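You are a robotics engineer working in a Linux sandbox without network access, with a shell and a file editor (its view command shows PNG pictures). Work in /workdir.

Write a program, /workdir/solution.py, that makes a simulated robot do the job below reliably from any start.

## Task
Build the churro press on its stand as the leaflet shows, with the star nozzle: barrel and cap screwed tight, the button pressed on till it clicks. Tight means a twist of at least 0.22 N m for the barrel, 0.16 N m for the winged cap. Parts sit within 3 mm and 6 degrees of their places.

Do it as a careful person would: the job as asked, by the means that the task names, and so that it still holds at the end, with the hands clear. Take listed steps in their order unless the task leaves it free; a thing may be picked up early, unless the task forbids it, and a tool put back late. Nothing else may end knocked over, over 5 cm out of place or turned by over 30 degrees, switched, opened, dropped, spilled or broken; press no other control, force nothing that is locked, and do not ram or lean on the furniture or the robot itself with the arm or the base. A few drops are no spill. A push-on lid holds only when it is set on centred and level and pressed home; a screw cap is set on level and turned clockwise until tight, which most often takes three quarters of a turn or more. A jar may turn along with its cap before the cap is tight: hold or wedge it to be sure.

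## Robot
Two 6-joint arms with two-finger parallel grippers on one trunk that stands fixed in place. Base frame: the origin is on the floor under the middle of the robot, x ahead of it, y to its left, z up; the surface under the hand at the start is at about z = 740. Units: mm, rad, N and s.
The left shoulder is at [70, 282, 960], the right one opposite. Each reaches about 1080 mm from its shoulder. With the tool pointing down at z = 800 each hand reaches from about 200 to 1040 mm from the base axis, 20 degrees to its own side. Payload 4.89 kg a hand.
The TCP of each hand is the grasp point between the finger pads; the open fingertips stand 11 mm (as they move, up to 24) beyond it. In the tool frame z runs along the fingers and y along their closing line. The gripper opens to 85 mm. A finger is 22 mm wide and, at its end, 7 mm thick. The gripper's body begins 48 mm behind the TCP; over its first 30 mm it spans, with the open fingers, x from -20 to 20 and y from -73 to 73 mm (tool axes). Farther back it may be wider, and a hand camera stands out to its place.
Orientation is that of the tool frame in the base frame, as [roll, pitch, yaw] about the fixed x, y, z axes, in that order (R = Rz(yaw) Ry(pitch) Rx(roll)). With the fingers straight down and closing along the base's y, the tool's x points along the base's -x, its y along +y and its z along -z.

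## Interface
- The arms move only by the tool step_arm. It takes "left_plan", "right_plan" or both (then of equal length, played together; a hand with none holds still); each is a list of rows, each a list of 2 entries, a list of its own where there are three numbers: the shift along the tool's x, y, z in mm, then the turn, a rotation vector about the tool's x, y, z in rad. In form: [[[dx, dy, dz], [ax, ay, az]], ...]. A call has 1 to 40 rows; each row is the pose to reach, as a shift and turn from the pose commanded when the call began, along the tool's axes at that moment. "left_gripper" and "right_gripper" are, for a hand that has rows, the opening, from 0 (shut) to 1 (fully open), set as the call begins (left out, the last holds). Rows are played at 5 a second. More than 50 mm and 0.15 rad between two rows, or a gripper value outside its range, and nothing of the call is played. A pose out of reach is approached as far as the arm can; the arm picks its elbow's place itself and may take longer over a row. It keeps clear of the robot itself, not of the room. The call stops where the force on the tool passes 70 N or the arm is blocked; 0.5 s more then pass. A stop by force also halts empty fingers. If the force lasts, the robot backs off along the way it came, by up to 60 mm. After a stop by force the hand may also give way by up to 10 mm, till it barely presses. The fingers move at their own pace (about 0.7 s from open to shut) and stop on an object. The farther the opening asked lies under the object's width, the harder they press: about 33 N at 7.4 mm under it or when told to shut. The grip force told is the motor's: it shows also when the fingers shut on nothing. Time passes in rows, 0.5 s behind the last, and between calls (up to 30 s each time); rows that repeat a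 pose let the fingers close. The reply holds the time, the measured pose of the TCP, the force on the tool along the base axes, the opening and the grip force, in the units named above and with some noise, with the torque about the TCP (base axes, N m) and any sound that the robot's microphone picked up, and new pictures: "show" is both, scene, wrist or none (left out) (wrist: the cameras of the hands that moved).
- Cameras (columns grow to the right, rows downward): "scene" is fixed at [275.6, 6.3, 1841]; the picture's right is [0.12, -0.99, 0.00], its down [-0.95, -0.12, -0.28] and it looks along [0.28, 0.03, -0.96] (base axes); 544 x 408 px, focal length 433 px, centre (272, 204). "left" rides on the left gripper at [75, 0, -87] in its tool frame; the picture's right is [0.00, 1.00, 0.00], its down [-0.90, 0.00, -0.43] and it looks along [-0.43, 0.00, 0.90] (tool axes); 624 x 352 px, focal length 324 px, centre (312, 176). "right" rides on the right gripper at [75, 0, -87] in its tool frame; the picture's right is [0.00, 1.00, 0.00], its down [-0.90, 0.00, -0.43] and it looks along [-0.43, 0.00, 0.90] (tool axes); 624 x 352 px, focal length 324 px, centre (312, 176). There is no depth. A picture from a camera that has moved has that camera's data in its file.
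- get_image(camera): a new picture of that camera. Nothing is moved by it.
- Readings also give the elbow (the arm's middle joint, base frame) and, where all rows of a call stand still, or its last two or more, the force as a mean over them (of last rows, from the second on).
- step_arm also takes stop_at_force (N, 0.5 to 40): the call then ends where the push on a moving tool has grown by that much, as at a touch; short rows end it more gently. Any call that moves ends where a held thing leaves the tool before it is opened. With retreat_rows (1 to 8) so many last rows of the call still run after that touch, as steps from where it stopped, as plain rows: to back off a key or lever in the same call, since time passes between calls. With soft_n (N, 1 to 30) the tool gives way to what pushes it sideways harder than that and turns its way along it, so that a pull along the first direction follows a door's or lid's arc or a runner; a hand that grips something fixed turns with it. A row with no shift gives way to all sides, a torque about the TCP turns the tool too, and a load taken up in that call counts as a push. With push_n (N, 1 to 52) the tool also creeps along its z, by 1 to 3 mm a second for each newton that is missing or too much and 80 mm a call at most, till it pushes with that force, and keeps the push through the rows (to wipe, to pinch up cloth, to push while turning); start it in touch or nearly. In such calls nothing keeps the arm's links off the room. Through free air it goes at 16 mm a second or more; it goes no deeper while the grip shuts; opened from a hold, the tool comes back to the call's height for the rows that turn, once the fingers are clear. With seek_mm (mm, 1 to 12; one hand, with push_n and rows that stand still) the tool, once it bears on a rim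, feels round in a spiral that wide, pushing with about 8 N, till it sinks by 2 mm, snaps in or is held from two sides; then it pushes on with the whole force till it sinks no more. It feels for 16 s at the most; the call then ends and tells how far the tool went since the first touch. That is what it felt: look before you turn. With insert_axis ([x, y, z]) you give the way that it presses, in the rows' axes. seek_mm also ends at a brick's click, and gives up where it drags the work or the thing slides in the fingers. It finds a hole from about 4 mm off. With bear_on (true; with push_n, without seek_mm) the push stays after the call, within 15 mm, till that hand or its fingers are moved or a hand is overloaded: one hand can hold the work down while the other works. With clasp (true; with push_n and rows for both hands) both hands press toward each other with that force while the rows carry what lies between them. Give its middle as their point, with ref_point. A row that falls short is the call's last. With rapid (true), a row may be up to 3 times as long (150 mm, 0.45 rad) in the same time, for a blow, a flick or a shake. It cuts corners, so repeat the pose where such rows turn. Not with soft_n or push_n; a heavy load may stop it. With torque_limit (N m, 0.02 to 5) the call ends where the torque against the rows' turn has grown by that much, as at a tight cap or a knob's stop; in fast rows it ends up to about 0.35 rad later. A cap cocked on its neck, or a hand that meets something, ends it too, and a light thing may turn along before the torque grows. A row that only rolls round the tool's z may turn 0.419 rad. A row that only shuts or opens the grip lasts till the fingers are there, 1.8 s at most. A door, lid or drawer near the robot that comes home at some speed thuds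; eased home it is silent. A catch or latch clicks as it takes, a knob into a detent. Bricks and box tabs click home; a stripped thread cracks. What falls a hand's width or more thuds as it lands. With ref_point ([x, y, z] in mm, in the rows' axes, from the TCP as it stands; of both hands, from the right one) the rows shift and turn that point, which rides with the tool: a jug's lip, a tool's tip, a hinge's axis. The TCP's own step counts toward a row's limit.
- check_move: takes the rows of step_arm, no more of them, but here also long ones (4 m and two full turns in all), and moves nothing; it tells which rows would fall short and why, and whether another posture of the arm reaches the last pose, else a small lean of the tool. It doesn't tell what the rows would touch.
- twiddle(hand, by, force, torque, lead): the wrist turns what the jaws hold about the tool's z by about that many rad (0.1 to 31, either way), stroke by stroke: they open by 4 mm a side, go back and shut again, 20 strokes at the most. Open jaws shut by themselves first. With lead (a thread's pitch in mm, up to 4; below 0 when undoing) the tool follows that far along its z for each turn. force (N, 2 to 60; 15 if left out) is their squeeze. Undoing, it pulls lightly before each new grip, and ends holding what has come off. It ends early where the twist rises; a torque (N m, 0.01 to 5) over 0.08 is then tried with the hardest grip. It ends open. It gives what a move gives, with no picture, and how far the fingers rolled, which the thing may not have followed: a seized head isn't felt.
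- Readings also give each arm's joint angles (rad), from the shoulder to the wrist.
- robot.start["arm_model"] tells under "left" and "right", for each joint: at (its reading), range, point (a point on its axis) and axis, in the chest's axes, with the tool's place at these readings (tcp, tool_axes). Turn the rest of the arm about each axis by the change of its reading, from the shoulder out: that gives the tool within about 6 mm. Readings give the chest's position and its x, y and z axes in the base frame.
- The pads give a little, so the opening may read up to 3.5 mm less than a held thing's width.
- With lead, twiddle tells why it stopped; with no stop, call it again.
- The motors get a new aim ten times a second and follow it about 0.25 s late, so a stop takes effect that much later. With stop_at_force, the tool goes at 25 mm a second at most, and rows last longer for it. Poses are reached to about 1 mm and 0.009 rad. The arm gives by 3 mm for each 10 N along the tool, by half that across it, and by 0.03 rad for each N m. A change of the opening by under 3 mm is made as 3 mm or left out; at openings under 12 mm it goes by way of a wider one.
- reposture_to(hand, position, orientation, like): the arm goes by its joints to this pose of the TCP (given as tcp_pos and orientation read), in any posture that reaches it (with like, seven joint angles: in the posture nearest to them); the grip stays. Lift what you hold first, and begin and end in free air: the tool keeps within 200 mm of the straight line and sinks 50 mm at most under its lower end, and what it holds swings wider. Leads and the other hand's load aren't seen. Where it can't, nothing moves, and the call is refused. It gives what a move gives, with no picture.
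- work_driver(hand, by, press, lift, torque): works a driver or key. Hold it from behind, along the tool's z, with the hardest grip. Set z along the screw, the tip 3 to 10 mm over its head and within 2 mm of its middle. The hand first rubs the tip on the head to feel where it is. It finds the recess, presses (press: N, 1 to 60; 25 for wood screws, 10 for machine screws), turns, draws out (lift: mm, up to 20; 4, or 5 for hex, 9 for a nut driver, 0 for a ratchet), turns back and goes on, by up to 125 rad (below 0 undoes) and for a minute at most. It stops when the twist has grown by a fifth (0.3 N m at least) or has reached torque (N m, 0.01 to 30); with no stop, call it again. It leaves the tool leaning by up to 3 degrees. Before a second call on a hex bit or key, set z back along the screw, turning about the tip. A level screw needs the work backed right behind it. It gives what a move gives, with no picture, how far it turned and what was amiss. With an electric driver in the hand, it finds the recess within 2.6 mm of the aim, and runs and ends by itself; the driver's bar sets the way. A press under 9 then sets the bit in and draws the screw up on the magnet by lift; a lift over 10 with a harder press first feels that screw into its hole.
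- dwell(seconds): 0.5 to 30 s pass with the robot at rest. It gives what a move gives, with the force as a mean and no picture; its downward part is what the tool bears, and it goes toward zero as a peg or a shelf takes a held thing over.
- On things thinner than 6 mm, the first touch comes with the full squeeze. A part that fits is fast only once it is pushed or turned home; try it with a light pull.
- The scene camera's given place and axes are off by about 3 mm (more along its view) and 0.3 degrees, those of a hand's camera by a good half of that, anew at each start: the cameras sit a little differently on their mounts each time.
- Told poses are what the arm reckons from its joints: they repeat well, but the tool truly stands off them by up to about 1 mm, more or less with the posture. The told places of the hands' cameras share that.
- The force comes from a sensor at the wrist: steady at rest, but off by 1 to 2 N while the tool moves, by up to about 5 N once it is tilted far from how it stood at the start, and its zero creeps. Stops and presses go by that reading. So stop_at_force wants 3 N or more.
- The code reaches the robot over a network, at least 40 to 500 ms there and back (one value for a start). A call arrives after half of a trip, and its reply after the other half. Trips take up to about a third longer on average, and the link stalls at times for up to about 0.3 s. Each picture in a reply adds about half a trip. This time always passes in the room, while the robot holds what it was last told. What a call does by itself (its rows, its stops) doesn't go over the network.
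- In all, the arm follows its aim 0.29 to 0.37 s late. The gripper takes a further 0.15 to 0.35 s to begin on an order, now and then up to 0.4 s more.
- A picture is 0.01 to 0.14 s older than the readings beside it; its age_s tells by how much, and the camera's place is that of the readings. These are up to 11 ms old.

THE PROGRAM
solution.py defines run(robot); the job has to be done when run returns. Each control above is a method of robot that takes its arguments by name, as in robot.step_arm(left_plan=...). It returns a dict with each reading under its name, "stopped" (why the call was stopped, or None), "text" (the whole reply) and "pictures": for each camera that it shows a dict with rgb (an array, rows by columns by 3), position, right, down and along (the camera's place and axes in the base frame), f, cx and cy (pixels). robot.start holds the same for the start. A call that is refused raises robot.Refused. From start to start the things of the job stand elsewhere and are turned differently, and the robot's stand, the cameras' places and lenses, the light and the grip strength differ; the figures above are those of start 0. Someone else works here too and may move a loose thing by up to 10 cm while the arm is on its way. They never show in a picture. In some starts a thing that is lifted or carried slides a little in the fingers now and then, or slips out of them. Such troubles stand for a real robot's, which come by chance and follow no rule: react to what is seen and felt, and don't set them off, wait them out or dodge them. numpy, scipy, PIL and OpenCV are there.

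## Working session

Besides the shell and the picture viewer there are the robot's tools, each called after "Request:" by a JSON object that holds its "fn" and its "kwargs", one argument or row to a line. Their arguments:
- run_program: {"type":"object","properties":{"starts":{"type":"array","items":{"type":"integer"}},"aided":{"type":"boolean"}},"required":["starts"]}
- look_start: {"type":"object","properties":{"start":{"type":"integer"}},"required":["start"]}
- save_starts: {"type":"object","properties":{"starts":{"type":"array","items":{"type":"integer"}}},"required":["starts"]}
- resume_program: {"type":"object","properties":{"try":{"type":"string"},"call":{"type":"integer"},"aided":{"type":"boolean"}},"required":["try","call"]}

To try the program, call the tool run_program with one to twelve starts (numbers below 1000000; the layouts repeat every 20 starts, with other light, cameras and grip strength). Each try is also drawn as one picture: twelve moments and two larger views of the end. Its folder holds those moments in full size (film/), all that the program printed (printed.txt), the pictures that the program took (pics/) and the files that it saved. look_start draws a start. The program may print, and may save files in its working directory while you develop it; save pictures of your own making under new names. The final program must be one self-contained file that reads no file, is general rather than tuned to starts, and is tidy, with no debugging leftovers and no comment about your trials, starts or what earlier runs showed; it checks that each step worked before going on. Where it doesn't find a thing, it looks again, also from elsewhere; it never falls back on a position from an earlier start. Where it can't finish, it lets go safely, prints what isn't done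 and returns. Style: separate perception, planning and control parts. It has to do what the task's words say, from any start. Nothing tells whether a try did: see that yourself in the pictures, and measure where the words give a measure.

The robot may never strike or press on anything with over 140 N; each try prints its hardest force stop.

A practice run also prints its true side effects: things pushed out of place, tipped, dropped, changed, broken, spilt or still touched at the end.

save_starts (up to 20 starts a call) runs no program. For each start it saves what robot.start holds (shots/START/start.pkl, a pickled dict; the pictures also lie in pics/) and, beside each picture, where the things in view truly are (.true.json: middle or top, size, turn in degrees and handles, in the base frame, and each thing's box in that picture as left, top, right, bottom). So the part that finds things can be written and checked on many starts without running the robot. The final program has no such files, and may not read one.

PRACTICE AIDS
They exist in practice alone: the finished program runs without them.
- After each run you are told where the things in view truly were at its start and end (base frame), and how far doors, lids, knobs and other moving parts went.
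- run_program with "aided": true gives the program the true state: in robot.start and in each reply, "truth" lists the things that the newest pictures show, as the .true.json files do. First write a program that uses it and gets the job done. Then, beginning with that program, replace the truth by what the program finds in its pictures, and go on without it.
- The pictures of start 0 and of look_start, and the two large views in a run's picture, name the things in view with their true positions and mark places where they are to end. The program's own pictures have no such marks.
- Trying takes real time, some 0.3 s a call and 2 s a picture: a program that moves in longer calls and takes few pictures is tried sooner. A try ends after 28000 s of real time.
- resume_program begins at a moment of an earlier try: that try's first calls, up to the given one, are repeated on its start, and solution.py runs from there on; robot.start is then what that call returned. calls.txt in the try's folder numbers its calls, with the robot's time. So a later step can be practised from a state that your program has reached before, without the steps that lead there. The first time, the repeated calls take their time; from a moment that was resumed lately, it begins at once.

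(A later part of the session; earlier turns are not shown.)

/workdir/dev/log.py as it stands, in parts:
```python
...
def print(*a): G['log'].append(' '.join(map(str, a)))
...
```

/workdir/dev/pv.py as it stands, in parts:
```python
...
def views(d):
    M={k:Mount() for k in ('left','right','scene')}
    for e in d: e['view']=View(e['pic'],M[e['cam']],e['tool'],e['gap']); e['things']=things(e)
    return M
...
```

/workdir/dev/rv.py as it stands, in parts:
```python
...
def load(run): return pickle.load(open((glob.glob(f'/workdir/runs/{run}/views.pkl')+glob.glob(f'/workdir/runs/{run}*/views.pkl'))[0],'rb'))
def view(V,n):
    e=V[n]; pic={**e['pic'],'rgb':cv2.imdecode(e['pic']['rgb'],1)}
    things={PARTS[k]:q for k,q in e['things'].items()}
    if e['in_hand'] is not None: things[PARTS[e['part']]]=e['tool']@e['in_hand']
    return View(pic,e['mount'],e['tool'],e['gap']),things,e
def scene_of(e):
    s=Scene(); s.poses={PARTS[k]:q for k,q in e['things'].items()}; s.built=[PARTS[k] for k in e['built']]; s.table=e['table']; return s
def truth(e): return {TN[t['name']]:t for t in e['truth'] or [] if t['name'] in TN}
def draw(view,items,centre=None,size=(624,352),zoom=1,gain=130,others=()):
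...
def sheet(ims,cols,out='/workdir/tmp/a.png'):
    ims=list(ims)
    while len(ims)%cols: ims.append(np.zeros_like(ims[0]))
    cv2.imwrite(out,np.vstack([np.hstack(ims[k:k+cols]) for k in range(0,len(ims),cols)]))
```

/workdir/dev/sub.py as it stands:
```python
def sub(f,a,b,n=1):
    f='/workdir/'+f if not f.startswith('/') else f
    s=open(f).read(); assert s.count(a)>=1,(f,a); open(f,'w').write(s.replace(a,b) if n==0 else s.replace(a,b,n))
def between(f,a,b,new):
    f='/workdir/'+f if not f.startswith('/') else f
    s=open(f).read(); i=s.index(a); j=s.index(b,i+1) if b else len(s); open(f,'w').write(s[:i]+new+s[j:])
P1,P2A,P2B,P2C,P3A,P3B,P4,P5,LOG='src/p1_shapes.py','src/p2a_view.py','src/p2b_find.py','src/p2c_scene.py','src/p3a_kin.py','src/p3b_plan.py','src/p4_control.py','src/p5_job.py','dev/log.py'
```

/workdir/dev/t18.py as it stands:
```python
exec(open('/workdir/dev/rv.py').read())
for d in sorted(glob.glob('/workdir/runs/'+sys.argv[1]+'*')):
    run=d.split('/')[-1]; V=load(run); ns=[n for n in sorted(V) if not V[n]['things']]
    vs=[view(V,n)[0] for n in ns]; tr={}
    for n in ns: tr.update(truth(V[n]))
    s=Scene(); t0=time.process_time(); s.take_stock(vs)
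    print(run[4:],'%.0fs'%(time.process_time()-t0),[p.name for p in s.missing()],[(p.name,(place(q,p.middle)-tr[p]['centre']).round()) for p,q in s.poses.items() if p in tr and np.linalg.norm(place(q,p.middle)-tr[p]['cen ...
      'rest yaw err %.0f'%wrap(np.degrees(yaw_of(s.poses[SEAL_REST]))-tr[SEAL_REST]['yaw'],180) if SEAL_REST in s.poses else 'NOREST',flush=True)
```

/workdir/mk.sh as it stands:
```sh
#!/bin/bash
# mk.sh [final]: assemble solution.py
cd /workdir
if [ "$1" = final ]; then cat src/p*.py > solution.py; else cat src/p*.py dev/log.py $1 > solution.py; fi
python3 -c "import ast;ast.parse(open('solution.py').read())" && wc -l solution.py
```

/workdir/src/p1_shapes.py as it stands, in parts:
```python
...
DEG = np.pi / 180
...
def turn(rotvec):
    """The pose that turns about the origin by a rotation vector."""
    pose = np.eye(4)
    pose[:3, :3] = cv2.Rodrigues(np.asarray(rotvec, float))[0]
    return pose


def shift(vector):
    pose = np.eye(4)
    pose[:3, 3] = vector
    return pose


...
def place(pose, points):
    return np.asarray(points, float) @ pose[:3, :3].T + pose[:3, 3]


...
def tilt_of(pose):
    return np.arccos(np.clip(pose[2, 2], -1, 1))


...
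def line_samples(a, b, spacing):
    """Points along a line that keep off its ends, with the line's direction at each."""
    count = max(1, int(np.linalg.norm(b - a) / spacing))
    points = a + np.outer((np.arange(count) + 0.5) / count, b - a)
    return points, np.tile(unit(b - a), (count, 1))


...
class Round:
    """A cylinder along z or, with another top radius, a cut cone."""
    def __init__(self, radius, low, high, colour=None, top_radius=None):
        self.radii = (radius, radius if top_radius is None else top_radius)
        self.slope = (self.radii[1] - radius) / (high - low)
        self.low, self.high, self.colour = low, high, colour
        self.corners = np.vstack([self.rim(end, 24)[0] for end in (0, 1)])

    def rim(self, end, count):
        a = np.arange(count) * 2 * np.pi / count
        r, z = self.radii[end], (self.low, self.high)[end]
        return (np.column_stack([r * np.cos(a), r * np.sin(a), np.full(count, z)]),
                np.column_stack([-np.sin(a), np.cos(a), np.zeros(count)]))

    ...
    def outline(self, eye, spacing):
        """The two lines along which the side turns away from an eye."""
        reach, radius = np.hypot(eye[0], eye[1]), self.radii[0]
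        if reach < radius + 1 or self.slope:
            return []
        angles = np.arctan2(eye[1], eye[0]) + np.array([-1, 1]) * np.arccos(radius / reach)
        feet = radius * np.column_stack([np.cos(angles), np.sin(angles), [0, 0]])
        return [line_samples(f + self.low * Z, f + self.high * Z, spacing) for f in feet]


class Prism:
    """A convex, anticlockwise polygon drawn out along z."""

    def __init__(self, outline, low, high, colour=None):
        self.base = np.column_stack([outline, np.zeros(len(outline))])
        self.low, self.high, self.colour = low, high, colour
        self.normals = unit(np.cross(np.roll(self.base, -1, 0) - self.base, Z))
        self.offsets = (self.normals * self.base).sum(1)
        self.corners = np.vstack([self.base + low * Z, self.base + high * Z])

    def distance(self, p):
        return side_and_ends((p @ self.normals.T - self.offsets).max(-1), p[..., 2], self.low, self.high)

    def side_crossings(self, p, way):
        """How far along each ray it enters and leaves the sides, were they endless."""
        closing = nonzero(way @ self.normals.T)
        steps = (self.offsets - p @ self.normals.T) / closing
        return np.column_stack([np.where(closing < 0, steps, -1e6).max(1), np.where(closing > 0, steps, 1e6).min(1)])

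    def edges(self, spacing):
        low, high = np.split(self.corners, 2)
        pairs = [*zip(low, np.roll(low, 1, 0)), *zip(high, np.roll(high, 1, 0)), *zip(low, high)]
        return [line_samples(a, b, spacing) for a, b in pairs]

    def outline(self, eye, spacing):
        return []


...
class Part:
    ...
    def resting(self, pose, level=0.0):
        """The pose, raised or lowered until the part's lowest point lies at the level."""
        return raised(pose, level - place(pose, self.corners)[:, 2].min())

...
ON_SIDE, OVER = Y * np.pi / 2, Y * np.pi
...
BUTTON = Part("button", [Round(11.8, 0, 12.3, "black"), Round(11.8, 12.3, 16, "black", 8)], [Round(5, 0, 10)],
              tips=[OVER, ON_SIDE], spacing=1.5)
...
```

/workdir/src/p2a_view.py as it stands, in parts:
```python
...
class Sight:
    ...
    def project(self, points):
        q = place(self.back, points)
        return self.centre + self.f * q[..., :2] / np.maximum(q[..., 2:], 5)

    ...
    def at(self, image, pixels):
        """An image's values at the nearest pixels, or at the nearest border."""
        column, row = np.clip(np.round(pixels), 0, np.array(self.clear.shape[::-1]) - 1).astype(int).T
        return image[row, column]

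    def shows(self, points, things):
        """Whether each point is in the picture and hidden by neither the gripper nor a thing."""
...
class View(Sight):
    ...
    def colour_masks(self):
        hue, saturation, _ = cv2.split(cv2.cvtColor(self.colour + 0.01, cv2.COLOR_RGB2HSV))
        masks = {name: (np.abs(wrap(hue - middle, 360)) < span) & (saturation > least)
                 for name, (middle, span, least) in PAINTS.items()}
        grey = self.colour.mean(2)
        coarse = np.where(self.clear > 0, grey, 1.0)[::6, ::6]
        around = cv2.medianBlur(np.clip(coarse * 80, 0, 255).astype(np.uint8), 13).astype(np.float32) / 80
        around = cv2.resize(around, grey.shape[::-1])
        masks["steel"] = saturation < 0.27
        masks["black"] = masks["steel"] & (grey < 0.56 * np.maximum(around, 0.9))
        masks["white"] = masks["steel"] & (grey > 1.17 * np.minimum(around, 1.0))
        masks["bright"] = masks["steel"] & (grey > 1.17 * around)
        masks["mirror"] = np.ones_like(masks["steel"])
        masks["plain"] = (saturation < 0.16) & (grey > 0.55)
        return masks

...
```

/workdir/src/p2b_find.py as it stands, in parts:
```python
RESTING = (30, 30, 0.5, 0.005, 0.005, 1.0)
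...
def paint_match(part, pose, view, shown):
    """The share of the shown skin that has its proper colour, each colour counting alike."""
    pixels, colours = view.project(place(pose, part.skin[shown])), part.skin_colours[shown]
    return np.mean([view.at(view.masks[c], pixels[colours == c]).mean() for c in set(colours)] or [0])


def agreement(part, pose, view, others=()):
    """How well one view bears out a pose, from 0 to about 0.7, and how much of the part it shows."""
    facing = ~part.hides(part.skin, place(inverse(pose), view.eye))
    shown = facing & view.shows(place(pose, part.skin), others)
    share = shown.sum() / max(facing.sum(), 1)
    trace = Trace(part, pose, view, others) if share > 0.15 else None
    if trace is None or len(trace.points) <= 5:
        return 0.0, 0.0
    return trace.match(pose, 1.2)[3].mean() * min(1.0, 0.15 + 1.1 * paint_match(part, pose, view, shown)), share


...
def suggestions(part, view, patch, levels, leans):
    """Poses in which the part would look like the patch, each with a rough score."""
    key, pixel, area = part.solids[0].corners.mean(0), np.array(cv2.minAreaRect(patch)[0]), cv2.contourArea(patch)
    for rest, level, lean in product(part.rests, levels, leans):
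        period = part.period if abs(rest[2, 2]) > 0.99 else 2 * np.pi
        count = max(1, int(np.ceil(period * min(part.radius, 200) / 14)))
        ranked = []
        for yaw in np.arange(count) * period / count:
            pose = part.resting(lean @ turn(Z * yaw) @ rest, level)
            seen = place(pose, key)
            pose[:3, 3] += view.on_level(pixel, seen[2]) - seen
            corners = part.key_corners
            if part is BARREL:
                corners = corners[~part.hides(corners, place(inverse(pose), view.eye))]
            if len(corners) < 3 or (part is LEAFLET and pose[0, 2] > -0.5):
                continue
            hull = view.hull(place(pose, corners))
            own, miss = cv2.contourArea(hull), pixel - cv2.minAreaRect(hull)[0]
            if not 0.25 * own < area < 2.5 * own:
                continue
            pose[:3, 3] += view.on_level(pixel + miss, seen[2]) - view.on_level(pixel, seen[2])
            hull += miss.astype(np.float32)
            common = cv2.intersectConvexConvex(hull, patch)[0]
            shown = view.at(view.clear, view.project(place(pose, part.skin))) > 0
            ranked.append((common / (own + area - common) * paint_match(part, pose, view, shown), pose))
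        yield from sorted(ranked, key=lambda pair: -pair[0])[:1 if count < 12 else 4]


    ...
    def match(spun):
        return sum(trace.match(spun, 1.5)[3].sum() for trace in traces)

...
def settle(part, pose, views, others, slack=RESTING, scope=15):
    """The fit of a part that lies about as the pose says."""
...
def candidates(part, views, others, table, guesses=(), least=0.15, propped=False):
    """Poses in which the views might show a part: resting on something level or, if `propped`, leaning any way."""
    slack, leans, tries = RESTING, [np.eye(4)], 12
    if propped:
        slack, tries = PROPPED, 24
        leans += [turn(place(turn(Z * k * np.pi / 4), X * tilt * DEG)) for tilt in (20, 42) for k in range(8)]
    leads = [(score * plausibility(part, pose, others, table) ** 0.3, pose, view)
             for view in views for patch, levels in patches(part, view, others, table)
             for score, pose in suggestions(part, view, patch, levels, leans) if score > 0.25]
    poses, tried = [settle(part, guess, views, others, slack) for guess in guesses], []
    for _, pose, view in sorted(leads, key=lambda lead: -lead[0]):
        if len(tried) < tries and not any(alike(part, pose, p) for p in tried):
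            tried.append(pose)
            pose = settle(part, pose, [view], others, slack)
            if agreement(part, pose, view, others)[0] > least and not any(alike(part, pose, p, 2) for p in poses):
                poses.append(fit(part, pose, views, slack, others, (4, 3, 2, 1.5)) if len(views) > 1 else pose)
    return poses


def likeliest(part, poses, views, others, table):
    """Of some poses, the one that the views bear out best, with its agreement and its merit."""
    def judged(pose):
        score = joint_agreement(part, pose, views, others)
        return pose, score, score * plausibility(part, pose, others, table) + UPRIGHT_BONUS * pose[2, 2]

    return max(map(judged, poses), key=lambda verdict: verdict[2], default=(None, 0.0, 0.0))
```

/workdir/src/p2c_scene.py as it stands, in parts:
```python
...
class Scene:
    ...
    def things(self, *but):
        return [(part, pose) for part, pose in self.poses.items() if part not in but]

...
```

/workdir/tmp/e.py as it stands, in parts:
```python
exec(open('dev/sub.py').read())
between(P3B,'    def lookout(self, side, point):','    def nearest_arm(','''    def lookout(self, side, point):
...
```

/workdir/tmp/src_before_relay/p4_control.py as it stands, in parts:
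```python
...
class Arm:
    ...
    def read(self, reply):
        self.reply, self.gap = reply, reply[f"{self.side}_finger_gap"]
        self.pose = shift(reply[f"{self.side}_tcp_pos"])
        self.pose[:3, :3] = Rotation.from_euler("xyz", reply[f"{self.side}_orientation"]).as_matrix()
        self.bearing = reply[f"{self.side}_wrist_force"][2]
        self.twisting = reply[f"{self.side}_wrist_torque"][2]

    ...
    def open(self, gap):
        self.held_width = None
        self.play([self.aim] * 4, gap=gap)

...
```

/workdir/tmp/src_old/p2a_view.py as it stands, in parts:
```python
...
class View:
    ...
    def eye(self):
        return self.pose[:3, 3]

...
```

```bash
cd /workdir && cat dev/log.py dev/chaos.py dev/rv.py dev/pl.py dev/show.py dev/t20.py; cat tmp/chance.py
```

```text
# ---- dev logging
import time as _time, pickle as _pickle, traceback as _tb
np.set_printoptions(precision=1, suppress=True, linewidth=200)
NAMES = {'churro press stand': STAND, 'nozzle ring': RING, 'star nozzle': STAR, 'white seal': SEAL, 'barrel': BARREL, 'plunger': PLUNGER,
         'winged cap': CAP, 'wooden handle': HANDLE, 'black button': BUTTON, 'seal rest': SEAL_REST, 'round nozzle': ROUND_NOZZLE, 'square nozzle': SQUARE_NOZZLE}
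G = dict(n=0, pics=0, truth={}, job=None, t=0, shots=[], moved={})
_print = print; G['log'] = []
def print(*a): G['log'].append(' '.join(map(str, a)))
def _say(*a): print(f"[{G['n']} p{G['pics']} t{G['t']:.0f}]", *a)
def _err(part, pose):
    t = G['truth'].get(part)
    if not t: return ''
    return f"err{place(pose, part.middle) - t['centre']} tilt{np.degrees(tilt_of(pose)):.0f}/{t['tilt']}"
class _Robot:
    def __init__(s, r): s.r = r; s.start = r.start; s.Refused = r.Refused
    def __getattr__(s, k):
        f = getattr(s.r, k)
        def call(**kw):
            if G['n'] > G.get('most', 700): raise RuntimeError('too many calls')
            o = f(**kw); G['n'] += 1; G['t'] = o.get('t', G['t'])
            if o.get('pictures'):
                G['pics'] += 1
                job = G['job']
                for t in o.get('truth') or []:
                    p = NAMES.get(t['name'])
                    if not p: continue
                    old = G['truth'].get(p)
                    if old and p is not G.get('part') and p not in job.scene.built[1:] and np.linalg.norm(np.subtract(old['centre'], t['centre'])) > 4: _say('  OTHER MOVED', p.name, old['centre'], t['centre'])
                    G['truth'][p] = t
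            x = o['text'].partition('heard')[2].split('\n')[0]
            st = (o['stopped'] or '').split(';')[0]
            if x or (st and 'as was asked' not in st and 'amount asked' not in st) or 'seek_mm' in kw:
                _say('  !', st, x, ' | '.join(l for l in o['text'].split('\n') if 'first touch' in l)[-30:] if 'seek_mm' in kw else '')
            return o
        return call
def _wrap(cls, name, after):
    f = getattr(cls, name) if isinstance(cls, type) else globals()[name]
    def g(*a, **k):
        t0 = _time.process_time(); r = f(*a, **k); G['dt'] = _time.process_time() - t0
        after(r, *a, **k); return r
    if isinstance(cls, type): setattr(cls, name, g)
    else: globals()[name] = g
def _keep(kind, part, views, **kw):
    G['shots'].append(dict(kind=kind, part=part.name, n=G['n'], pics=[v.number for v in views], truth=G['truth'].get(part), **kw))
_look = Arm.look
def _look2(s):
    v = _look(s); v.number = G['pics']
    G.setdefault('views', {})[v.number] = dict(pic={**s.reply['pictures'][s.side], 'rgb': cv2.imencode('.png', s.reply['pictures'][s.side]['rgb'])[1]}, mount=s.mount, tool=s.pose, gap=s.gap,
        things={p.name: q for p, q in G['job'].scene.poses.items()}, built=[p.name for p in G['job'].scene.built], truth=s.reply.get('truth'), table=G['job'].scene.table,
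        part=G['part'].name if G.get('part') else None, in_hand=G['job'].in_hand if G['job'].plan else None)
    return v
Arm.look = _look2
def _sc(s, part, view, held=()): return agreement(part, s.poses[part], view, [*s.things(part), *held])[0] if part in s.poses else -1
_wrap(Scene, 'review', lambda r, s, view, part: (s.strayed or G['dt'] > 4) and _say(' review STRAYED', [p.name for p in s.strayed], f"{G['dt']:.1f}s"))
_wrap(Scene, 'find', lambda r, s, part, views, *a: len(views) == 1 and (r or not a) and _say(' find', part.name, r, f"{_sc(s, part, views[0]):.2f}", _err(part, s.poses[part]) if r else '', f"{G['dt']:.1f}s"))
_wrap(Scene, 'take_stock', lambda r, s, views: _say('stock missing', [p.name for p in s.missing()], 'rest' if SEAL_REST in s.poses else 'NOREST', f"{G['dt']:.1f}s",
      [(p.name, _err(p, q)) for p, q in s.poses.items() if p in G['truth'] and np.linalg.norm(place(q, p.middle) - G['truth'][p]['centre']) > 6],
      'standyaw', round(np.degrees(yaw_of(s.poses[STAND]))) if STAND in s.poses else None, G['truth'].get(STAND, {}).get('yaw')))
_wrap(Scene, 'measure_press', lambda r, s, view: _say(' base', r, f"{_sc(s, STAND, view):.2f} {_err(STAND, s.poses[STAND])}", *[f"| {p.name[-6:]} {_sc(s, p, view):.2f} {s.poses[p][:2, 3] - s.poses[STAND][:2, 3]}" for p in s.built[1:] if p not in (STAR, SEAL)]))
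_wrap(Scene, 'measure_on_press', lambda r, s, part, view, h: _say(' seated', part.name, r, f"{_sc(s, part, view):.2f}", s.poses[part][:3, 3] - s.seat(part)[:3, 3] if r else '', _err(part, s.poses[part]) if r else ''))
def _ih(r, part, in_hand, view, others):
    if r is None: return _say(' hand NONE')
    d = r @ inverse(in_hand)
    _say(' hand' if abs(r[2, 3] - in_hand[2, 3]) < 0.3 and np.abs(rotvec_of(d)[:2]).max() < 0.004 else ' hand SLID', f"{agreement(part, view.tool @ r, view, others)[0]:.2f}", 'd', r[:3, 3] - in_hand[:3, 3], np.degrees(rotvec_of(d)), _err(part, view.tool @ r))
_wrap(None, 'measure_in_hand', _ih)
def _pl(r, s, part, pose, *a):
    if not a: _say(' plan', r and (r.side, r.into_press, 'lean%.0f/%.0f' % tuple(np.degrees(np.arccos(-(q @ r.grasp)[2, 2].clip(-1, 1))) for q in (pose, r.goal)), 'tilt%.0f>%.0f' % (np.degrees(tilt_of(pose)), np.degrees(tilt_of(r.goal))), r.goal[:3, 3]), f"{_time.process_time() - G['t0']:.1f}s")
_nm = Planner.next_move
def _nm2(s, part, pose, *a):
    if not a: G['t0'] = _time.process_time()
    r = _nm(s, part, pose, *a); _pl(r, s, part, pose, *a); return r
Planner.next_move = _nm2
_wrap(Arm, 'shut', lambda r, s, w: _say(' shut', s.gap, s.reply[s.side + '_grasp_force']))
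_wrap(Arm, 'touch', lambda r, s, goal, **k: G['job'].plan and _say(' touch', r, 'h%.1f' % G['job'].height() if G['job'].plan.into_press else 'z%.1f' % (s.pose @ G['job'].in_hand)[2, 3], np.array(s.reply[s.side + '_wrist_force'])))
_wrap(Arm, 'touch', lambda r, s, goal, **k: r and not G['job'].plan and _say(' ! approach stopped', s.pose[:3, 3] - goal[:3, 3], np.array(s.reply[s.side + '_wrist_force']), s.reply['stopped'][:60]))
_wrap(Arm, 'screw', lambda r, s, axis, angle, step, **k: angle > 0 and _say(' screw %.2f/%.2f' % (r, angle), 'M', s.twisting, 'h%.1f' % G['job'].height(), np.array(s.reply[s.side + '_wrist_force']), 'STOP' if s.reply['stopped'] else ''))
_wrap(Arm, 'push', lambda r, s, *a, **k: G['job'].plan and _say(' push', a, k, s.bearing, 'h%.1f' % G['job'].height()))
_wrap(Arm, 'calibrate', lambda r, s: r or _say('CALIBRATION FAILED', s.side))
_move = Arm.move
def _move2(s, *goals, **k):
    try: return _move(s, *goals, **k)
    except Mishap as m:
        if 'get where' in str(m):
            _say('SHORT', s.side, 'goal', goals[-1][:3, 3], (goals[-1][:3, 2] * 100).round(), 'twist', np.degrees(s.kinematics.twist(goals[-1])).round(), 'at', s.pose[:3, 3], 'q', np.degrees(s.reply[s.side + '_joint angles']), 'elbow', s.reply[s.side + '_elbow'], '|', ' / '.join(l for l in s.reply['text'].split('\n') if not l.startswith(('left', 'right', 'chest', 't:')))[:400])
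            G['short'] = G.get('short', 0) + 1
            if G['short'] > 4: raise RuntimeError('often short')
        raise
Arm.move = _move2
_work = Job.work
def _work2(s, part, *a): G['part'] = part; _say('==', part.name); return _work(s, part, *a)
Job.work = _work2
_init = Job.__init__
def _init2(s, robot): G['job'] = s; _init(s, robot)
Job.__init__ = _init2
_run = run
def run(robot):
    try: _run(_Robot(robot))
    except Exception: print(_tb.format_exc()); G['exc'] = _tb.format_exc().strip().split('\n')[-1]
    _pickle.dump(G.get('views'), open('views.pkl', 'wb'))
    _say('END', 'built', len(G['job'].scene.built), 'cpu %.0f' % _time.process_time(), G.get('exc', ''))
    with open('log.txt', 'w') as f: f.write('\n'.join(G['log']) + '\n')
    _print('\n'.join(l[:110] for l in G['log'] if not l.startswith(('[', 'Traceback', 'The churro')) or 'END' in l)[-260:])


# ---- dev: let go of parts in mid-carry, to practise the recoveries
import os as _os
_rng = np.random.default_rng(int.from_bytes(_os.urandom(4), 'little'))
G['most'] = 1100
G['drop'] = {p for p in PRESS[1:] if _rng.random() < CHANCE.get(p.name.split()[-1], CHANCE['all'])}
_go = Job.go
def _go2(s, goal, *a):
    if s.plan and s.arm.held_width and s.plan.part in G['drop'] and _rng.random() < 0.75:
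        G['drop'].discard(s.plan.part)
        arm = s.arm
        path = s.planner.route(arm.side, arm.aim, goal, arm.gap, s.load)
        if path is not None:
            way = arm.rows(path + ([s.over_press(Planner.HOVER)] if s.plan.into_press else []), 30)
            k = int(_rng.integers(0, len(way)))
            if k: arm.play(way[:k])
            _say('  ! DEV DROP', k, len(way), 'at', (arm.pose @ s.in_hand)[:3, 3] - [*s.scene.poses[STAND][:2, 3], 740])
            arm.play(way[k:k + 3], gap=min(85, arm.gap + 8)); arm.held_width = None
            arm.play([arm.aim] * 2)
            raise Mishap('dev drop')
    return _go(s, goal, *a)
Job.go = _go2
# replay stored views: exec this, then V=load(run); v,things,e=view(V,n)
import sys,time,glob,pickle,cv2,numpy as np
for f in sorted(glob.glob('/workdir/src/p[123]*.py')): exec(compile(open(f).read(),f,'exec'))
np.set_printoptions(precision=2,suppress=True,linewidth=170)
PARTS={p.name:p for p in (*PRESS,*BYSTANDERS,LEAFLET)}
TN={'churro press stand':STAND,'nozzle ring':RING,'star nozzle':STAR,'white seal':SEAL,'barrel':BARREL,'plunger':PLUNGER,'winged cap':CAP,'wooden handle':HANDLE,'black button':BUTTON,'seal rest':SEAL_REST,'round nozzle':ROUND_NOZZLE,'square nozzle':SQUARE_NOZZLE}
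def load(run): return pickle.load(open((glob.glob(f'/workdir/runs/{run}/views.pkl')+glob.glob(f'/workdir/runs/{run}*/views.pkl'))[0],'rb'))
def view(V,n):
    e=V[n]; pic={**e['pic'],'rgb':cv2.imdecode(e['pic']['rgb'],1)}
    things={PARTS[k]:q for k,q in e['things'].items()}
    if e['in_hand'] is not None: things[PARTS[e['part']]]=e['tool']@e['in_hand']
    return View(pic,e['mount'],e['tool'],e['gap']),things,e
def scene_of(e):
    s=Scene(); s.poses={PARTS[k]:q for k,q in e['things'].items()}; s.built=[PARTS[k] for k in e['built']]; s.table=e['table']; return s
def truth(e): return {TN[t['name']]:t for t in e['truth'] or [] if t['name'] in TN}
def draw(view,items,centre=None,size=(624,352),zoom=1,gain=130,others=()):
    im=np.clip(view.colour*gain,0,255).astype(np.uint8)[:,:,::-1].copy(); im[view.clear==0,0]=120
    c=view.project(centre) if centre is not None else view.centre
    h=size if isinstance(size,tuple) else (size,size)
    o=c-np.array(h)/2
    A=np.array([[zoom,0,-o[0]*zoom],[0,zoom,-o[1]*zoom]],float)
    out=cv2.warpAffine(im,A,(int(h[0]*zoom),int(h[1]*zoom)),flags=cv2.INTER_CUBIC)
    for part,pose in items:
        t=Trace(part,pose,view,[o_ for o_ in list(items)+list(others) if o_[0] is not part])
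        if len(t.points)<3: continue
        pts,sl,off,w=t.match(pose,1.0)
        for p,ww in zip(view.project(pts),w):
            cv2.circle(out,tuple(np.round((p-o)*zoom*16).astype(int)),int(16*(1.2 if zoom>1.5 else 0.6)),(0,255,0) if ww>0.25 else (255,0,255),-1,cv2.LINE_AA,4)
    return out[::-1,::-1].copy()
def sheet(ims,cols,out='/workdir/tmp/a.png'):
    ims=list(ims)
    while len(ims)%cols: ims.append(np.zeros_like(ims[0]))
    cv2.imwrite(out,np.vstack([np.hstack(ims[k:k+cols]) for k in range(0,len(ims),cols)]))
exec(open('/workdir/dev/rv.py').read())
st=pickle.load(open('/workdir/shots/0/start.pkl','rb'))
kin={s:Kinematics(st['arm_model'][s],np.array(st['chest position'])) for s in ('left','right')}
def setup(run,n=None,fallen=True):
    V=load(run); n=n or max(V); v,T,e=view(V,n); s=scene_of(e); part=PARTS[e['part']]
    if fallen: s.fallen.add(part)
    ok=s.find(part,[v]); pic={**e['pic'],'rgb':np.zeros((352,624,3))}
    sight=lambda tool,gap:Sight(pic,e['mount'],tool,gap)
    t=truth(e).get(part)
    if ok: print(run,n,part.name,place(s.poses[part],part.middle),'tilt %.0f'%np.degrees(tilt_of(s.poses[part])),t and (t['centre'],t['tilt']))
    return s,Planner(s,kin,{k:sight for k in kin}),part,v,e
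# show.py RUN:n RUN:n ... (a bare n keeps the run)
exec(open('/workdir/dev/rv.py').read())
ims=[]
for a in sys.argv[1:]:
    if ':' in a: run,a=a.split(':'); V=load(run)
    n=int(a); v,T,e=view(V,n); im=draw(v,list(T.items())); cv2.putText(im,f'{run} {n}',(5,345),0,.6,(0,255,255),2); ims.append(im)
sheet(ims,2 if len(ims)>1 else 1)
# button finds: true scores by stance, and false finds
exec(open('/workdir/dev/rv.py').read())
import collections
if len(sys.argv)>1: exec(open(sys.argv[1]).read())
R=collections.defaultdict(list)
for run,ns in [('042_start66',list(range(59,72))+list(range(74,112))),('042_start61',range(72,92)),('042_start70',range(64,102)),('042_start60',range(67,83)),('042_start63',range(88,120))]:
    V=load(run)
    for n in ns:
        if n not in V or V[n]['in_hand'] is not None or V[n]['part']!='button': continue
        v,T,e=view(V,n); s=scene_of(e); o=s.things(BUTTON); tr=truth(e).get(BUTTON)
        c=candidates(BUTTON,[v],o,740,least=0.05); p,sc,_=likeliest(BUTTON,c,[v],o,740)
        if p is None: continue
        if tr and np.linalg.norm(place(p,BUTTON.middle)-tr['centre'])<12:
            near=np.linalg.norm(v.eye-tr['centre'])<220
            R[('near' if near else 'far',round(tr['tilt'],-1))].append('%.2f%s'%(sc,'' if abs(np.degrees(tilt_of(p))-tr['tilt'])<20 else 'x'))
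        elif sc>0.08: R['false'].append('%.2f(%s:%d)'%(sc,run[-2:],n))
for k in R: print(k,' '.join(R[k][:22]))
CHANCE = dict(all=0.5, nozzle=0.2, ring=0.3)
```

```bash
cd /workdir && cat > dev/t21.py <<'E'
exec(open('/workdir/dev/rv.py').read())
V=load('042_start66'); ims=[]
for n in range(74,112):
    if n not in V or V[n]['in_hand'] is not None or V[n]['part']!='button': continue
    v,T,e=view(V,n); s=scene_of(e); o=s.things(BUTTON); tr=truth(e).get(BUTTON)
    if not tr or np.linalg.norm(v.eye-tr['centre'])>420: continue
    c=candidates(BUTTON,[v],o,740,least=0.02); p,sc,_=likeliest(BUTTON,c,[v],o,740)
    if p is None: continue
    d=np.linalg.norm(v.eye-tr['centre']); z=d/60
    print(n,int(d),'%.2f'%sc,place(p,BUTTON.middle)-tr['centre'],np.degrees(tilt_of(p)).round(),tr['tilt'],tr.get('yaw'))
    im=draw(v,[(BUTTON,p)],np.array(tr['centre']),int(240/z),z,gain=200); ims.append(cv2.resize(im,(240,240)))
sheet(ims[:15],5)
E
python3 dev/t21.py | head -20
```

```text
74 403 0.20 [ 1.04  1.89 -0.2 ] 90.0 90 150.0
79 154 0.17 [ 0.46 -0.27 -0.34] 90.0 90 150.0
80 404 0.20 [ 0.53 -0.21 -0.22] 90.0 90 150.0
85 152 0.16 [-0.36 -2.18 -0.23] 90.0 90 150.0
86 405 0.23 [ 0.41 -0.54 -0.22] 90.0 90 150.0
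91 155 0.11 [-0.58  1.03 -0.24] 90.0 90 150.0
92 404 0.18 [ 0.35 -2.69 -4.  ] 0.0 90 150.0
97 152 0.32 [ 0.   -0.22 -0.17] 90.0 90 150.0
98 404 0.15 [ 3.5   2.17 -3.99] 0.0 90 150.0
103 404 0.14 [ 2.39  2.49 -3.99] 0.0 90 150.0
108 158 0.11 [ 0.14 -2.22 -3.98] 0.0 90 150.0
109 405 0.13 [ 3.66  1.89 -3.99] 0.0 90 150.0
```

View /workdir/tmp/a.png

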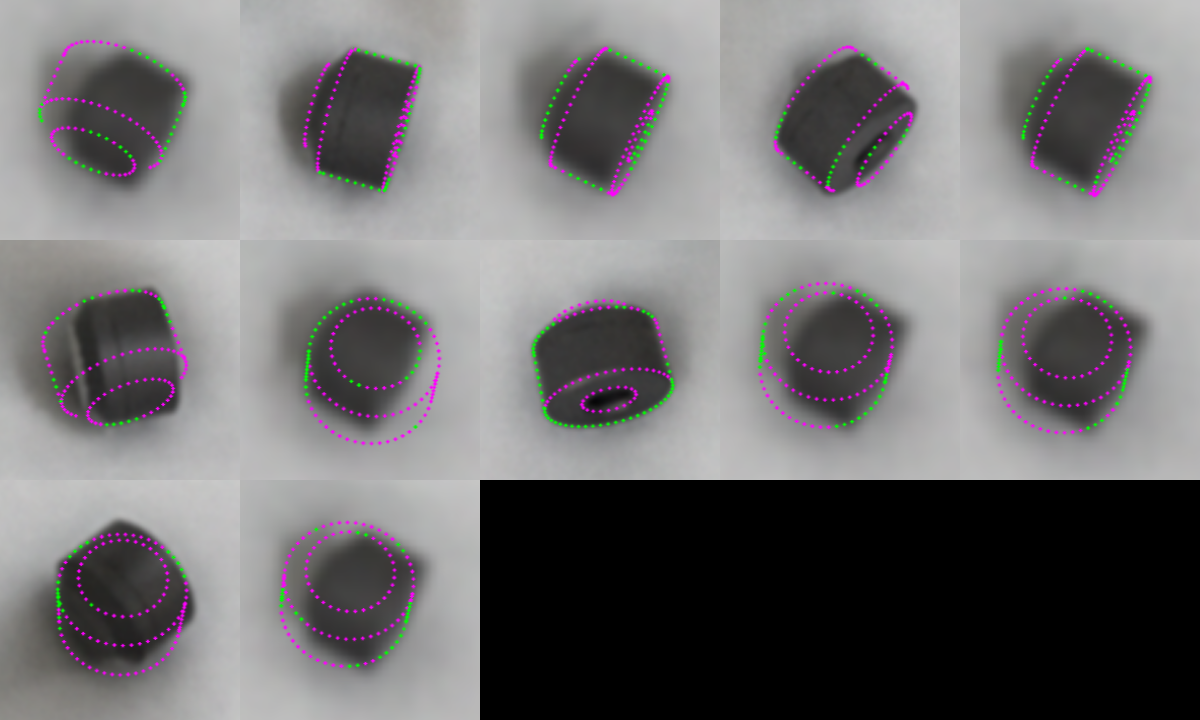

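```bash
cd /workdir && cat > dev/t22.py <<'E'
exec(open('/workdir/dev/rv.py').read())
V=load('042_start66'); ims=[]
for n in (79,85,91,97,108):
    v,T,e=view(V,n); tr=truth(e).get(BUTTON)
    d=np.linalg.norm(v.eye-tr['centre']); z=d/45
    im=draw(v,[],np.array(tr['centre']),int(300/z),z,gain=300); ims.append(cv2.resize(im,(300,300)))
print(tr)
sheet(ims[:4],4)
E
python3 dev/t22.py
```

```text
{'name': 'black button', 'centre': [646.0, 270.0, 752.0], 'size': [24.0, 24.0, 16.0], 'yaw': 150.0, 'tilt': 90, 'foot_top_z': [735.0, 769.0]}
```

View /workdir/tmp/a.png

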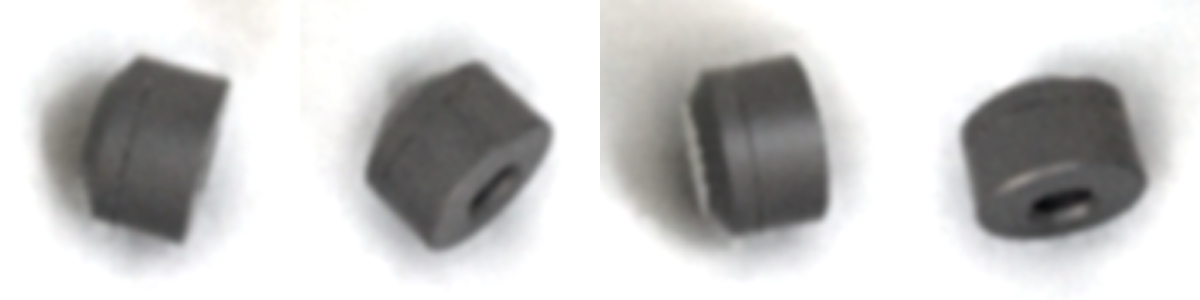

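```bash
cd /workdir && cp -r src tmp/src_043 && python3 - <<'E'
exec(open('dev/sub.py').read())
between(P1,'''        reach, radius = np.hypot(eye[0], eye[1]), self.radii[0]''','''

class Prism''','''        reach, radius = np.hypot(eye[0], eye[1]), self.radii[0] + self.slope * (eye[2] - self.low)
        if reach < abs(radius) + 1:
            return []
        angles = np.arctan2(eye[1], eye[0]) + np.array([-1, 1]) * np.arccos(radius / reach)
        ways = np.column_stack([np.cos(angles), np.sin(angles), [0, 0]])
        return [line_samples(self.radii[0] * w + self.low * Z, self.radii[1] * w + self.high * Z, spacing) for w in ways]
''')
sub(P2B,'''        period = part.period if abs(rest[2, 2]) > 0.99 else 2 * np.pi
        count = max(1, int(np.ceil(period * min(part.radius, 200) / 14)))''','''        period = part.period if abs(rest[2, 2]) > 0.99 else 2 * np.pi
        count = max(1, int(np.ceil(period * np.clip(part.radius, 36, 200) / 14)))''')
E
python3 dev/t20.py; cat > tmp/b1.py <<'E'
BUTTON.__init__("button", [Round(11.8, 0, 11.5, "black"), Round(11.8, 11.5, 15.3, "black", 7.5)], [Round(5, 0, 10)], tips=[OVER, ON_SIDE], spacing=1.5)
E
python3 dev/t20.py tmp/b1.py
```

```text
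('far', 0) 0.42 0.50 0.50 0.53 0.53 0.54
('near', 0) 0.44 0.36 0.37 0.37 0.40 0.38
('far', 180) 0.43x 0.40x 0.41x 0.40x 0.48 0.51 0.50 0.46
('near', 180) 0.37 0.33 0.30 0.38
('far', 90) 0.21 0.29 0.22x 0.37x 0.23 0.30 0.25 0.36x 0.25 0.29 0.23 0.36x 0.23 0.27 0.21x 0.37x 0.24 0.29 0.25 0.36x 0.21 0.24x
false 0.09(66:77) 0.11(66:83) 0.11(66:89) 0.08(66:95) 0.11(66:101) 0.09(66:106) 0.22(60:73) 0.12(63:100) 0.10(63:103) 0.09(63:107) 0.19(63:108) 0.14(63:112) 0.18(63:114) 0.11(63:118)
('near', 90) 0.20 0.30 0.13 0.33 0.11x 0.42
('far', 0) 0.46 0.52 0.50 0.52 0.52 0.52
('near', 0) 0.41x 0.38x 0.40x 0.39x 0.42x 0.39x
('far', 180) 0.43x 0.41x 0.44x 0.41x 0.48 0.51 0.49 0.45
('near', 180) 0.31 0.31 0.30 0.30
('far', 90) 0.25 0.36 0.32 0.44 0.22 0.37 0.35 0.44 0.21 0.34 0.34 0.44 0.26 0.36 0.35 0.34x 0.22 0.35 0.34 0.36 0.17 0.36
false 0.08(66:77) 0.10(66:83) 0.16(66:89) 0.14(66:95) 0.09(66:101) 0.16(66:106) 0.14(70:95) 0.20(60:73) 0.14(60:76) 0.14(63:100) 0.10(63:103) 0.23(63:108) 0.16(63:112) 0.18(63:114) 0.10(63:118)
('near', 90) 0.16 0.27 0.13 0.28 0.12x 0.34
```

```bash
cd /workdir && cat > dev/t23.py <<'E'
# fit the button's model to near views
exec(open('/workdir/dev/rv.py').read())
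S=[]
for run,ns in [('042_start66',list(range(59,72))+list(range(74,112))),('042_start61',range(72,92)),('042_start70',range(64,102)),('042_start60',range(67,83)),('042_start63',range(88,120))]:
    V=load(run)
    for n in ns:
        if n not in V or V[n]['in_hand'] is not None or V[n]['part']!='button': continue
        v,T,e=view(V,n); tr=truth(e).get(BUTTON)
        if not tr or np.linalg.norm(v.eye-tr['centre'])>220 or tr['centre'][2]>760: continue
        c=np.array(tr['centre'],float); tilt=round(tr['tilt']/90)
        rest=turn(Y*tilt*np.pi/2)
        st=[shift(c)@turn(Z*y)@rest@shift(-BUTTON.middle) for y in (np.arange(24)*15*DEG if tilt==1 else [0])]
        st=[BUTTON.resting(p,740) for p in st]
        ps=[settle(BUTTON,p,[v],[],scope=3) for p in st]
        p=max(ps,key=lambda p:agreement(BUTTON,p,v)[0])
        S.append((run,n,tilt,v,p)); print(run,n,tilt,'%.2f'%agreement(BUTTON,p,v)[0],place(p,BUTTON.middle)-c)
pickle.dump([(r,n,t,p) for r,n,t,v,p in S],open('/workdir/tmp/btn.pkl','wb'))
ims=[]
for run,n,t,v,p in S:
    c=place(p,BUTTON.middle); z=np.linalg.norm(v.eye-c)/62
    ims.append(cv2.resize(draw(v,[(BUTTON,p)],c,int(200/z),z,gain=260),(200,200)))
sheet(ims,6)
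E
python3 dev/t23.py
```

```text
042_start66 61 0 0.52 [-0.48 -0.04  0.35]
042_start66 65 2 0.44 [0.14 0.51 0.01]
042_start66 69 2 0.39 [ 0.06 -0.19  0.11]
042_start66 71 2 0.36 [ 0.15 -0.39  0.03]
042_start66 79 1 0.25 [ 0.23 -0.61 -0.31]
042_start66 85 1 0.38 [ 0.08 -0.42 -0.33]
042_start66 91 1 0.32 [ 0.15 -0.37 -0.38]
042_start66 97 1 0.39 [ 0.02 -0.22 -0.15]
042_start66 108 1 0.43 [ 0.33 -0.31 -0.5 ]
042_start61 73 0 0.44 [0.29 0.65 0.19]
042_start61 77 2 0.45 [0.12 0.41 0.28]
042_start61 85 1 0.51 [ 0.08  0.55 -0.22]
042_start61 89 0 0.44 [0.73 0.73 0.23]
042_start70 66 0 0.44 [ 0.09 -0.2   0.17]
042_start60 69 0 0.48 [-0.77 -0.19  0.24]
042_start63 90 0 0.47 [0.07 0.11 0.16]
```

View /workdir/tmp/a.png

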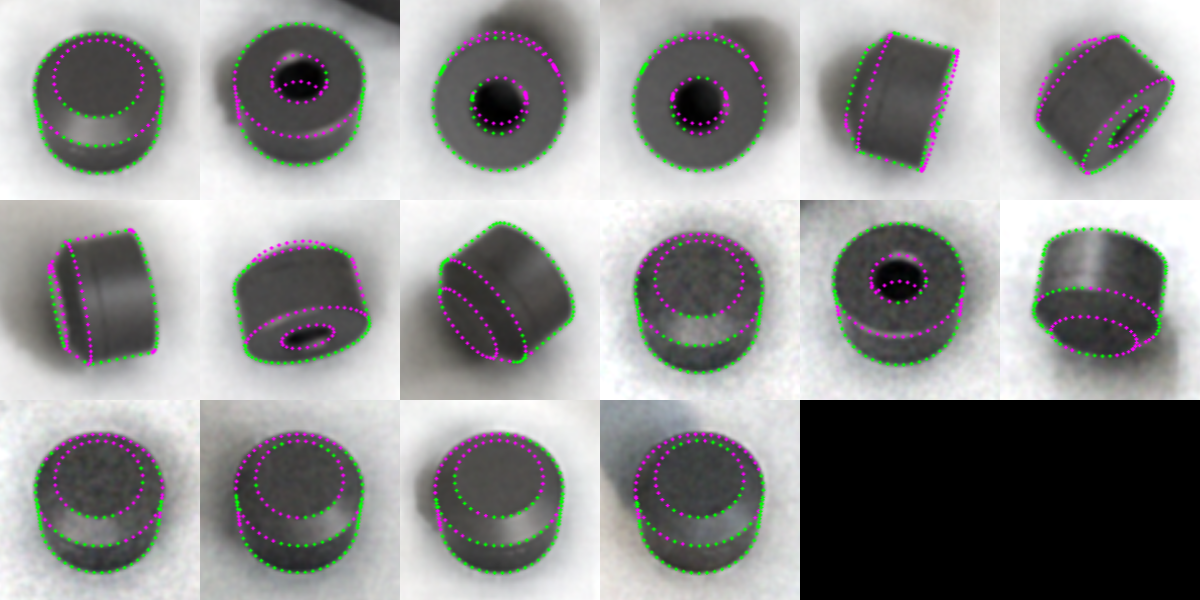

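```bash
cd /workdir && python3 - <<'E'
exec(open('dev/sub.py').read())
sub(P2B,'''        yield from sorted(ranked, key=lambda pair: -pair[0])[:1 if count < 12 else 4]''',
'''        kept = count if part is BUTTON else 1 if count < 12 else 4  # the button's patch runs into its shadow
        yield from sorted(ranked, key=lambda pair: -pair[0])[:kept]''')
sub(P2B,"slack, leans, tries = RESTING, [np.eye(4)], 12","slack, leans, tries = RESTING, [np.eye(4)], 24 if part is BUTTON else 12")
sub(P1,'[Round(5, 0, 10)]','[Round(4.6, 0, 10)]')
E
time python3 dev/t20.py
```

```text
('far', 0) 0.42 0.50 0.50 0.53 0.53 0.54
('near', 0) 0.44 0.36 0.41x 0.37 0.40 0.38
('far', 180) 0.48 0.44 0.47 0.44 0.52 0.54 0.55 0.47
('near', 180) 0.42 0.35 0.34 0.43
('far', 90) 0.21 0.30 0.22x 0.42 0.23 0.31 0.25 0.46 0.24 0.29 0.24 0.46 0.23 0.27 0.21x 0.43 0.24 0.30 0.25 0.46 0.24 0.28
false 0.15(66:77) 0.12(66:83) 0.15(66:89) 0.13(66:95) 0.14(66:101) 0.15(66:106) 0.11(70:71) 0.14(70:95) 0.19(60:73) 0.12(63:100) 0.10(63:103) 0.09(63:107) 0.19(63:108) 0.14(63:112) 0.18(63:114) 0.11(63:118)
('near', 90) 0.20 0.33 0.27 0.34 0.35 0.42
real	0m35.502s
user	0m40.711s
sys	0m0.399s
```

```bash
cd /workdir && cat > dev/t24.py <<'E'
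# upright vs over scores of the button over natural runs
exec(open('/workdir/dev/rv.py').read())
if len(sys.argv)>1: exec(open(sys.argv[1]).read())
out={0:[],180:[]}
for d in sorted(glob.glob('/workdir/runs/03[49]_*/views.pkl')+glob.glob('/workdir/runs/04[02]_*/views.pkl')):
    run=d.split('/')[-2]; V=load(run); k=0
    for n in V:
        e=V[n]
        if e['in_hand'] is not None or e['part']!='button': continue
        tr=truth(e).get(BUTTON)
        if not tr or tr['centre'][2]>750 or tr['tilt'] not in (0,180): continue
        if np.linalg.norm((e['tool']@e['mount'])[:3,3]-tr['centre'])>220: continue
        v,T,e=view(V,n); o=scene_of(e).things(BUTTON); sc=[]
        for rest in BUTTON.rests[:2]:
            p=BUTTON.resting(shift(tr['centre'])@rest@shift(-BUTTON.middle),740)
            sc.append(agreement(BUTTON,settle(BUTTON,p,[v],o),v,o)[0])
        out[tr['tilt']].append('%s:%d %.2f/%.2f'%(run[-2:],n,*sc))
for k in out: print(k,' | '.join(out[k]))
E
python3 dev/t24.py
```

```text
0 42:56 0.52/0.48 | 43:56 0.45/0.46 | 44:60 0.50/0.42 | 44:64 0.43/0.45 | 44:65 0.51/0.44 | 45:60 0.54/0.55 | 45:62 0.48/0.40 | 46:61 0.44/0.54 | 46:65 0.48/0.44 | 47:60 0.48/0.55 | 48:57 0.50/0.44 | 49:70 0.48/0.50 | 50:57 0.42/0.47 | 51:60 0.48/0.47 | 52:56 0.38/0.45 | 53:66 0.52/0.41 | 53:70 0.47/0.38 | 48:66 0.51/0.46 | 51:68 0.48/0.50 | 52:70 0.38/0.44 | 53:66 0.51/0.41 | 53:70 0.53/0.40 | 54:76 0.45/0.50 | 55:69 0.50/0.45 | 56:64 0.47/0.51 | 57:61 0.49/0.35 | 59:72 0.47/0.53 | 60:69 0.48/0.49 | 61:73 0.44/0.49 | 61:89 0.45/0.48 | 63:90 0.47/0.49 | 66:61 0.52/0.44 | 67:68 0.50/0.42 | 68:64 0.49/0.48 | 69:83 0.45/0.47 | 70:66 0.44/0.48 | 71:68 0.46/0.46
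180 61:77 0.27/0.51 | 66:65 0.26/0.50 | 66:69 0.26/0.42 | 66:71 0.33/0.41
```

```bash
cd /workdir && cat > dev/t25.py <<'E'
exec(open('/workdir/dev/rv.py').read())
out={}
for d in sorted(glob.glob('/workdir/runs/03[49]_*/views.pkl')+glob.glob('/workdir/runs/04[02]_*/views.pkl')):
    run=d.split('/')[-2]; V=load(run); k=0
    for n in V:
        e=V[n]
        if e['in_hand'] is not None or e['part']!='button': continue
        tr=truth(e).get(BUTTON)
        if not tr or tr['centre'][2]>750 or tr['tilt'] not in (0,180): continue
        dist=np.linalg.norm((e['tool']@e['mount'])[:3,3]-tr['centre'])
        if dist>450: continue
        v,T,e=view(V,n); o=scene_of(e).things(BUTTON)
        p=settle(BUTTON,BUTTON.resting(shift(tr['centre'])@BUTTON.rests[1]@shift(-BUTTON.middle),740),[v],o)
        if agreement(BUTTON,p,v,o)[0]<0.2: continue
        g=v.colour.mean(2)
        a,b=[np.median(v.at(g,v.project(place(p,Round(r,0,1).rim(0,16)[0])))) for r in (2,8)]
        out.setdefault((tr['tilt'],dist<220),[]).append((a,b,a/b))
for k in out:
    A=np.array(out[k]); print(k,len(A),'hole',np.percentile(A[:,0],[0,50,100]),'rim',np.percentile(A[:,1],[0,50,100]),'ratio',np.percentile(A[:,2],[0,50,100]))
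E
python3 dev/t25.py
```

```text
(0, np.False_) 38 hole [0.23 0.29 0.32] rim [0.24 0.29 0.33] ratio [0.92 0.99 1.05]
(0, np.True_) 37 hole [0.21 0.27 0.32] rim [0.2  0.28 0.33] ratio [0.89 0.97 1.04]
(180, np.False_) 8 hole [0.03 0.05 0.06] rim [0.26 0.29 0.39] ratio [0.09 0.16 0.2 ]
(180, np.True_) 4 hole [0.01 0.03 0.04] rim [0.25 0.3  0.35] ratio [0.04 0.1  0.13]
```

```bash
cd /workdir && python3 - <<'E'
exec(open('dev/sub.py').read())
sub(P2B,'''    pixels, colours = view.project(place(pose, part.skin[shown])), part.skin_colours[shown]
''','''    pixels, colours = view.project(place(pose, part.skin[shown])), part.skin_colours[shown]
''')
sub(P2B,'''    return trace.match(pose, 1.2)[3].mean() * min(1.0, 0.15 + 1.1 * paint_match(part, pose, view, shown)), share
''','''    paint = paint_match(part, pose, view, shown)
    if part is BUTTON:  # only its dark hole tells its underside from its top
        hole = place(pose, [3 * Z])
        paint /= 1 + (view.shows(hole, [(part, pose)]) & ~view.at(view.masks["hollow"], view.project(hole)))[0]
    return trace.match(pose, 1.2)[3].mean() * min(1.0, 0.15 + 1.1 * paint), share
''')
sub(P2A,'''        masks["white"] =''','''        masks["hollow"] = grey < 0.15
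        masks["white"] =''')
E
python3 dev/t24.py | tr '|' '\n' | awk '{split($NF,a,"/"); d=a[1]-a[2]; printf "%.2f ", d} END {print ""}'; python3 dev/t20.py
```

```text
0.21 0.19 0.24 0.12 0.25 -0.01 0.23 0.13 0.22 0.15 0.25 0.18 0.11 0.21 0.07 0.28 0.23 0.24 0.18 0.07 0.27 0.28 0.13 0.24 0.18 0.29 0.14 0.17 0.16 0.17 0.17 0.27 0.25 0.20 0.17 0.14 0.19 -0.24 -0.24 -0.16 -0.08 
('far', 0) 0.42 0.50 0.50 0.53 0.53 0.54
('near', 0) 0.44 0.36 0.37 0.37 0.40 0.38
('far', 180) 0.48 0.44 0.47 0.44 0.52 0.54 0.55 0.47
('near', 180) 0.42 0.35 0.34 0.43
('far', 90) 0.21 0.30 0.22x 0.42 0.23 0.31 0.25 0.46 0.24 0.29 0.24 0.46 0.23 0.27 0.21x 0.43 0.24 0.30 0.25 0.46 0.24 0.28
false 0.15(66:77) 0.12(66:83) 0.15(66:89) 0.13(66:95) 0.14(66:101) 0.15(66:106) 0.11(70:71) 0.14(70:95) 0.19(60:73) 0.12(63:100) 0.10(63:103) 0.09(63:107) 0.19(63:108) 0.14(63:112) 0.18(63:114) 0.11(63:118)
('near', 90) 0.20 0.33 0.27 0.34 0.35 0.42
```

```bash
cd /workdir && python3 - <<'E'
exec(open('dev/rv.py').read())
V=load('034_start45'); v,T,e=view(V,60); tr=truth(e)[BUTTON]; print(tr, v.eye-tr['centre'])
p=BUTTON.resting(shift(tr['centre'])@BUTTON.rests[1]@shift(-BUTTON.middle),740); p=settle(BUTTON,p,[v],[])
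c=place(p,BUTTON.middle); print(c)
sheet([draw(v,[(BUTTON,p)],c,150,3,gain=260)],1)
E
```

```text
{'name': 'black button', 'centre': [583.0, -314.0, 748.0], 'size': [24.0, 24.0, 16.0], 'yaw': 46.0, 'tilt': 0, 'foot_top_z': [740.0, 756.0]} [-113.41   66.97  137.96]
[ 579.98 -312.97  747.95]
```

View /workdir/tmp/a.png

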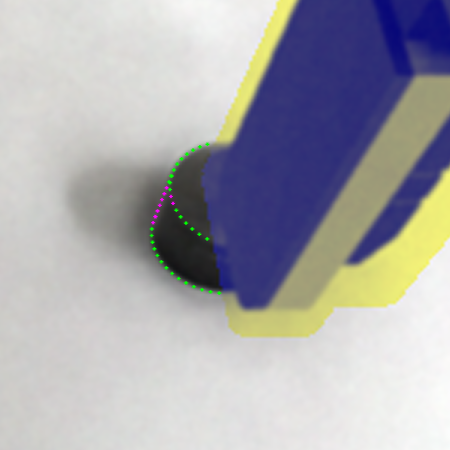

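```bash
cd /workdir && ./mk.sh && python3 dev/t18.py 2>&1 | tail -4 | cut -c1-200
```

```text
1943 solution.py
  File "/workdir/dev/t18.py", line 2, in <module>
    for d in sorted(glob.glob('/workdir/runs/'+sys.argv[1]+'*')):
                                               ~~~~~~~~^^^
IndexError: list index out of range
```

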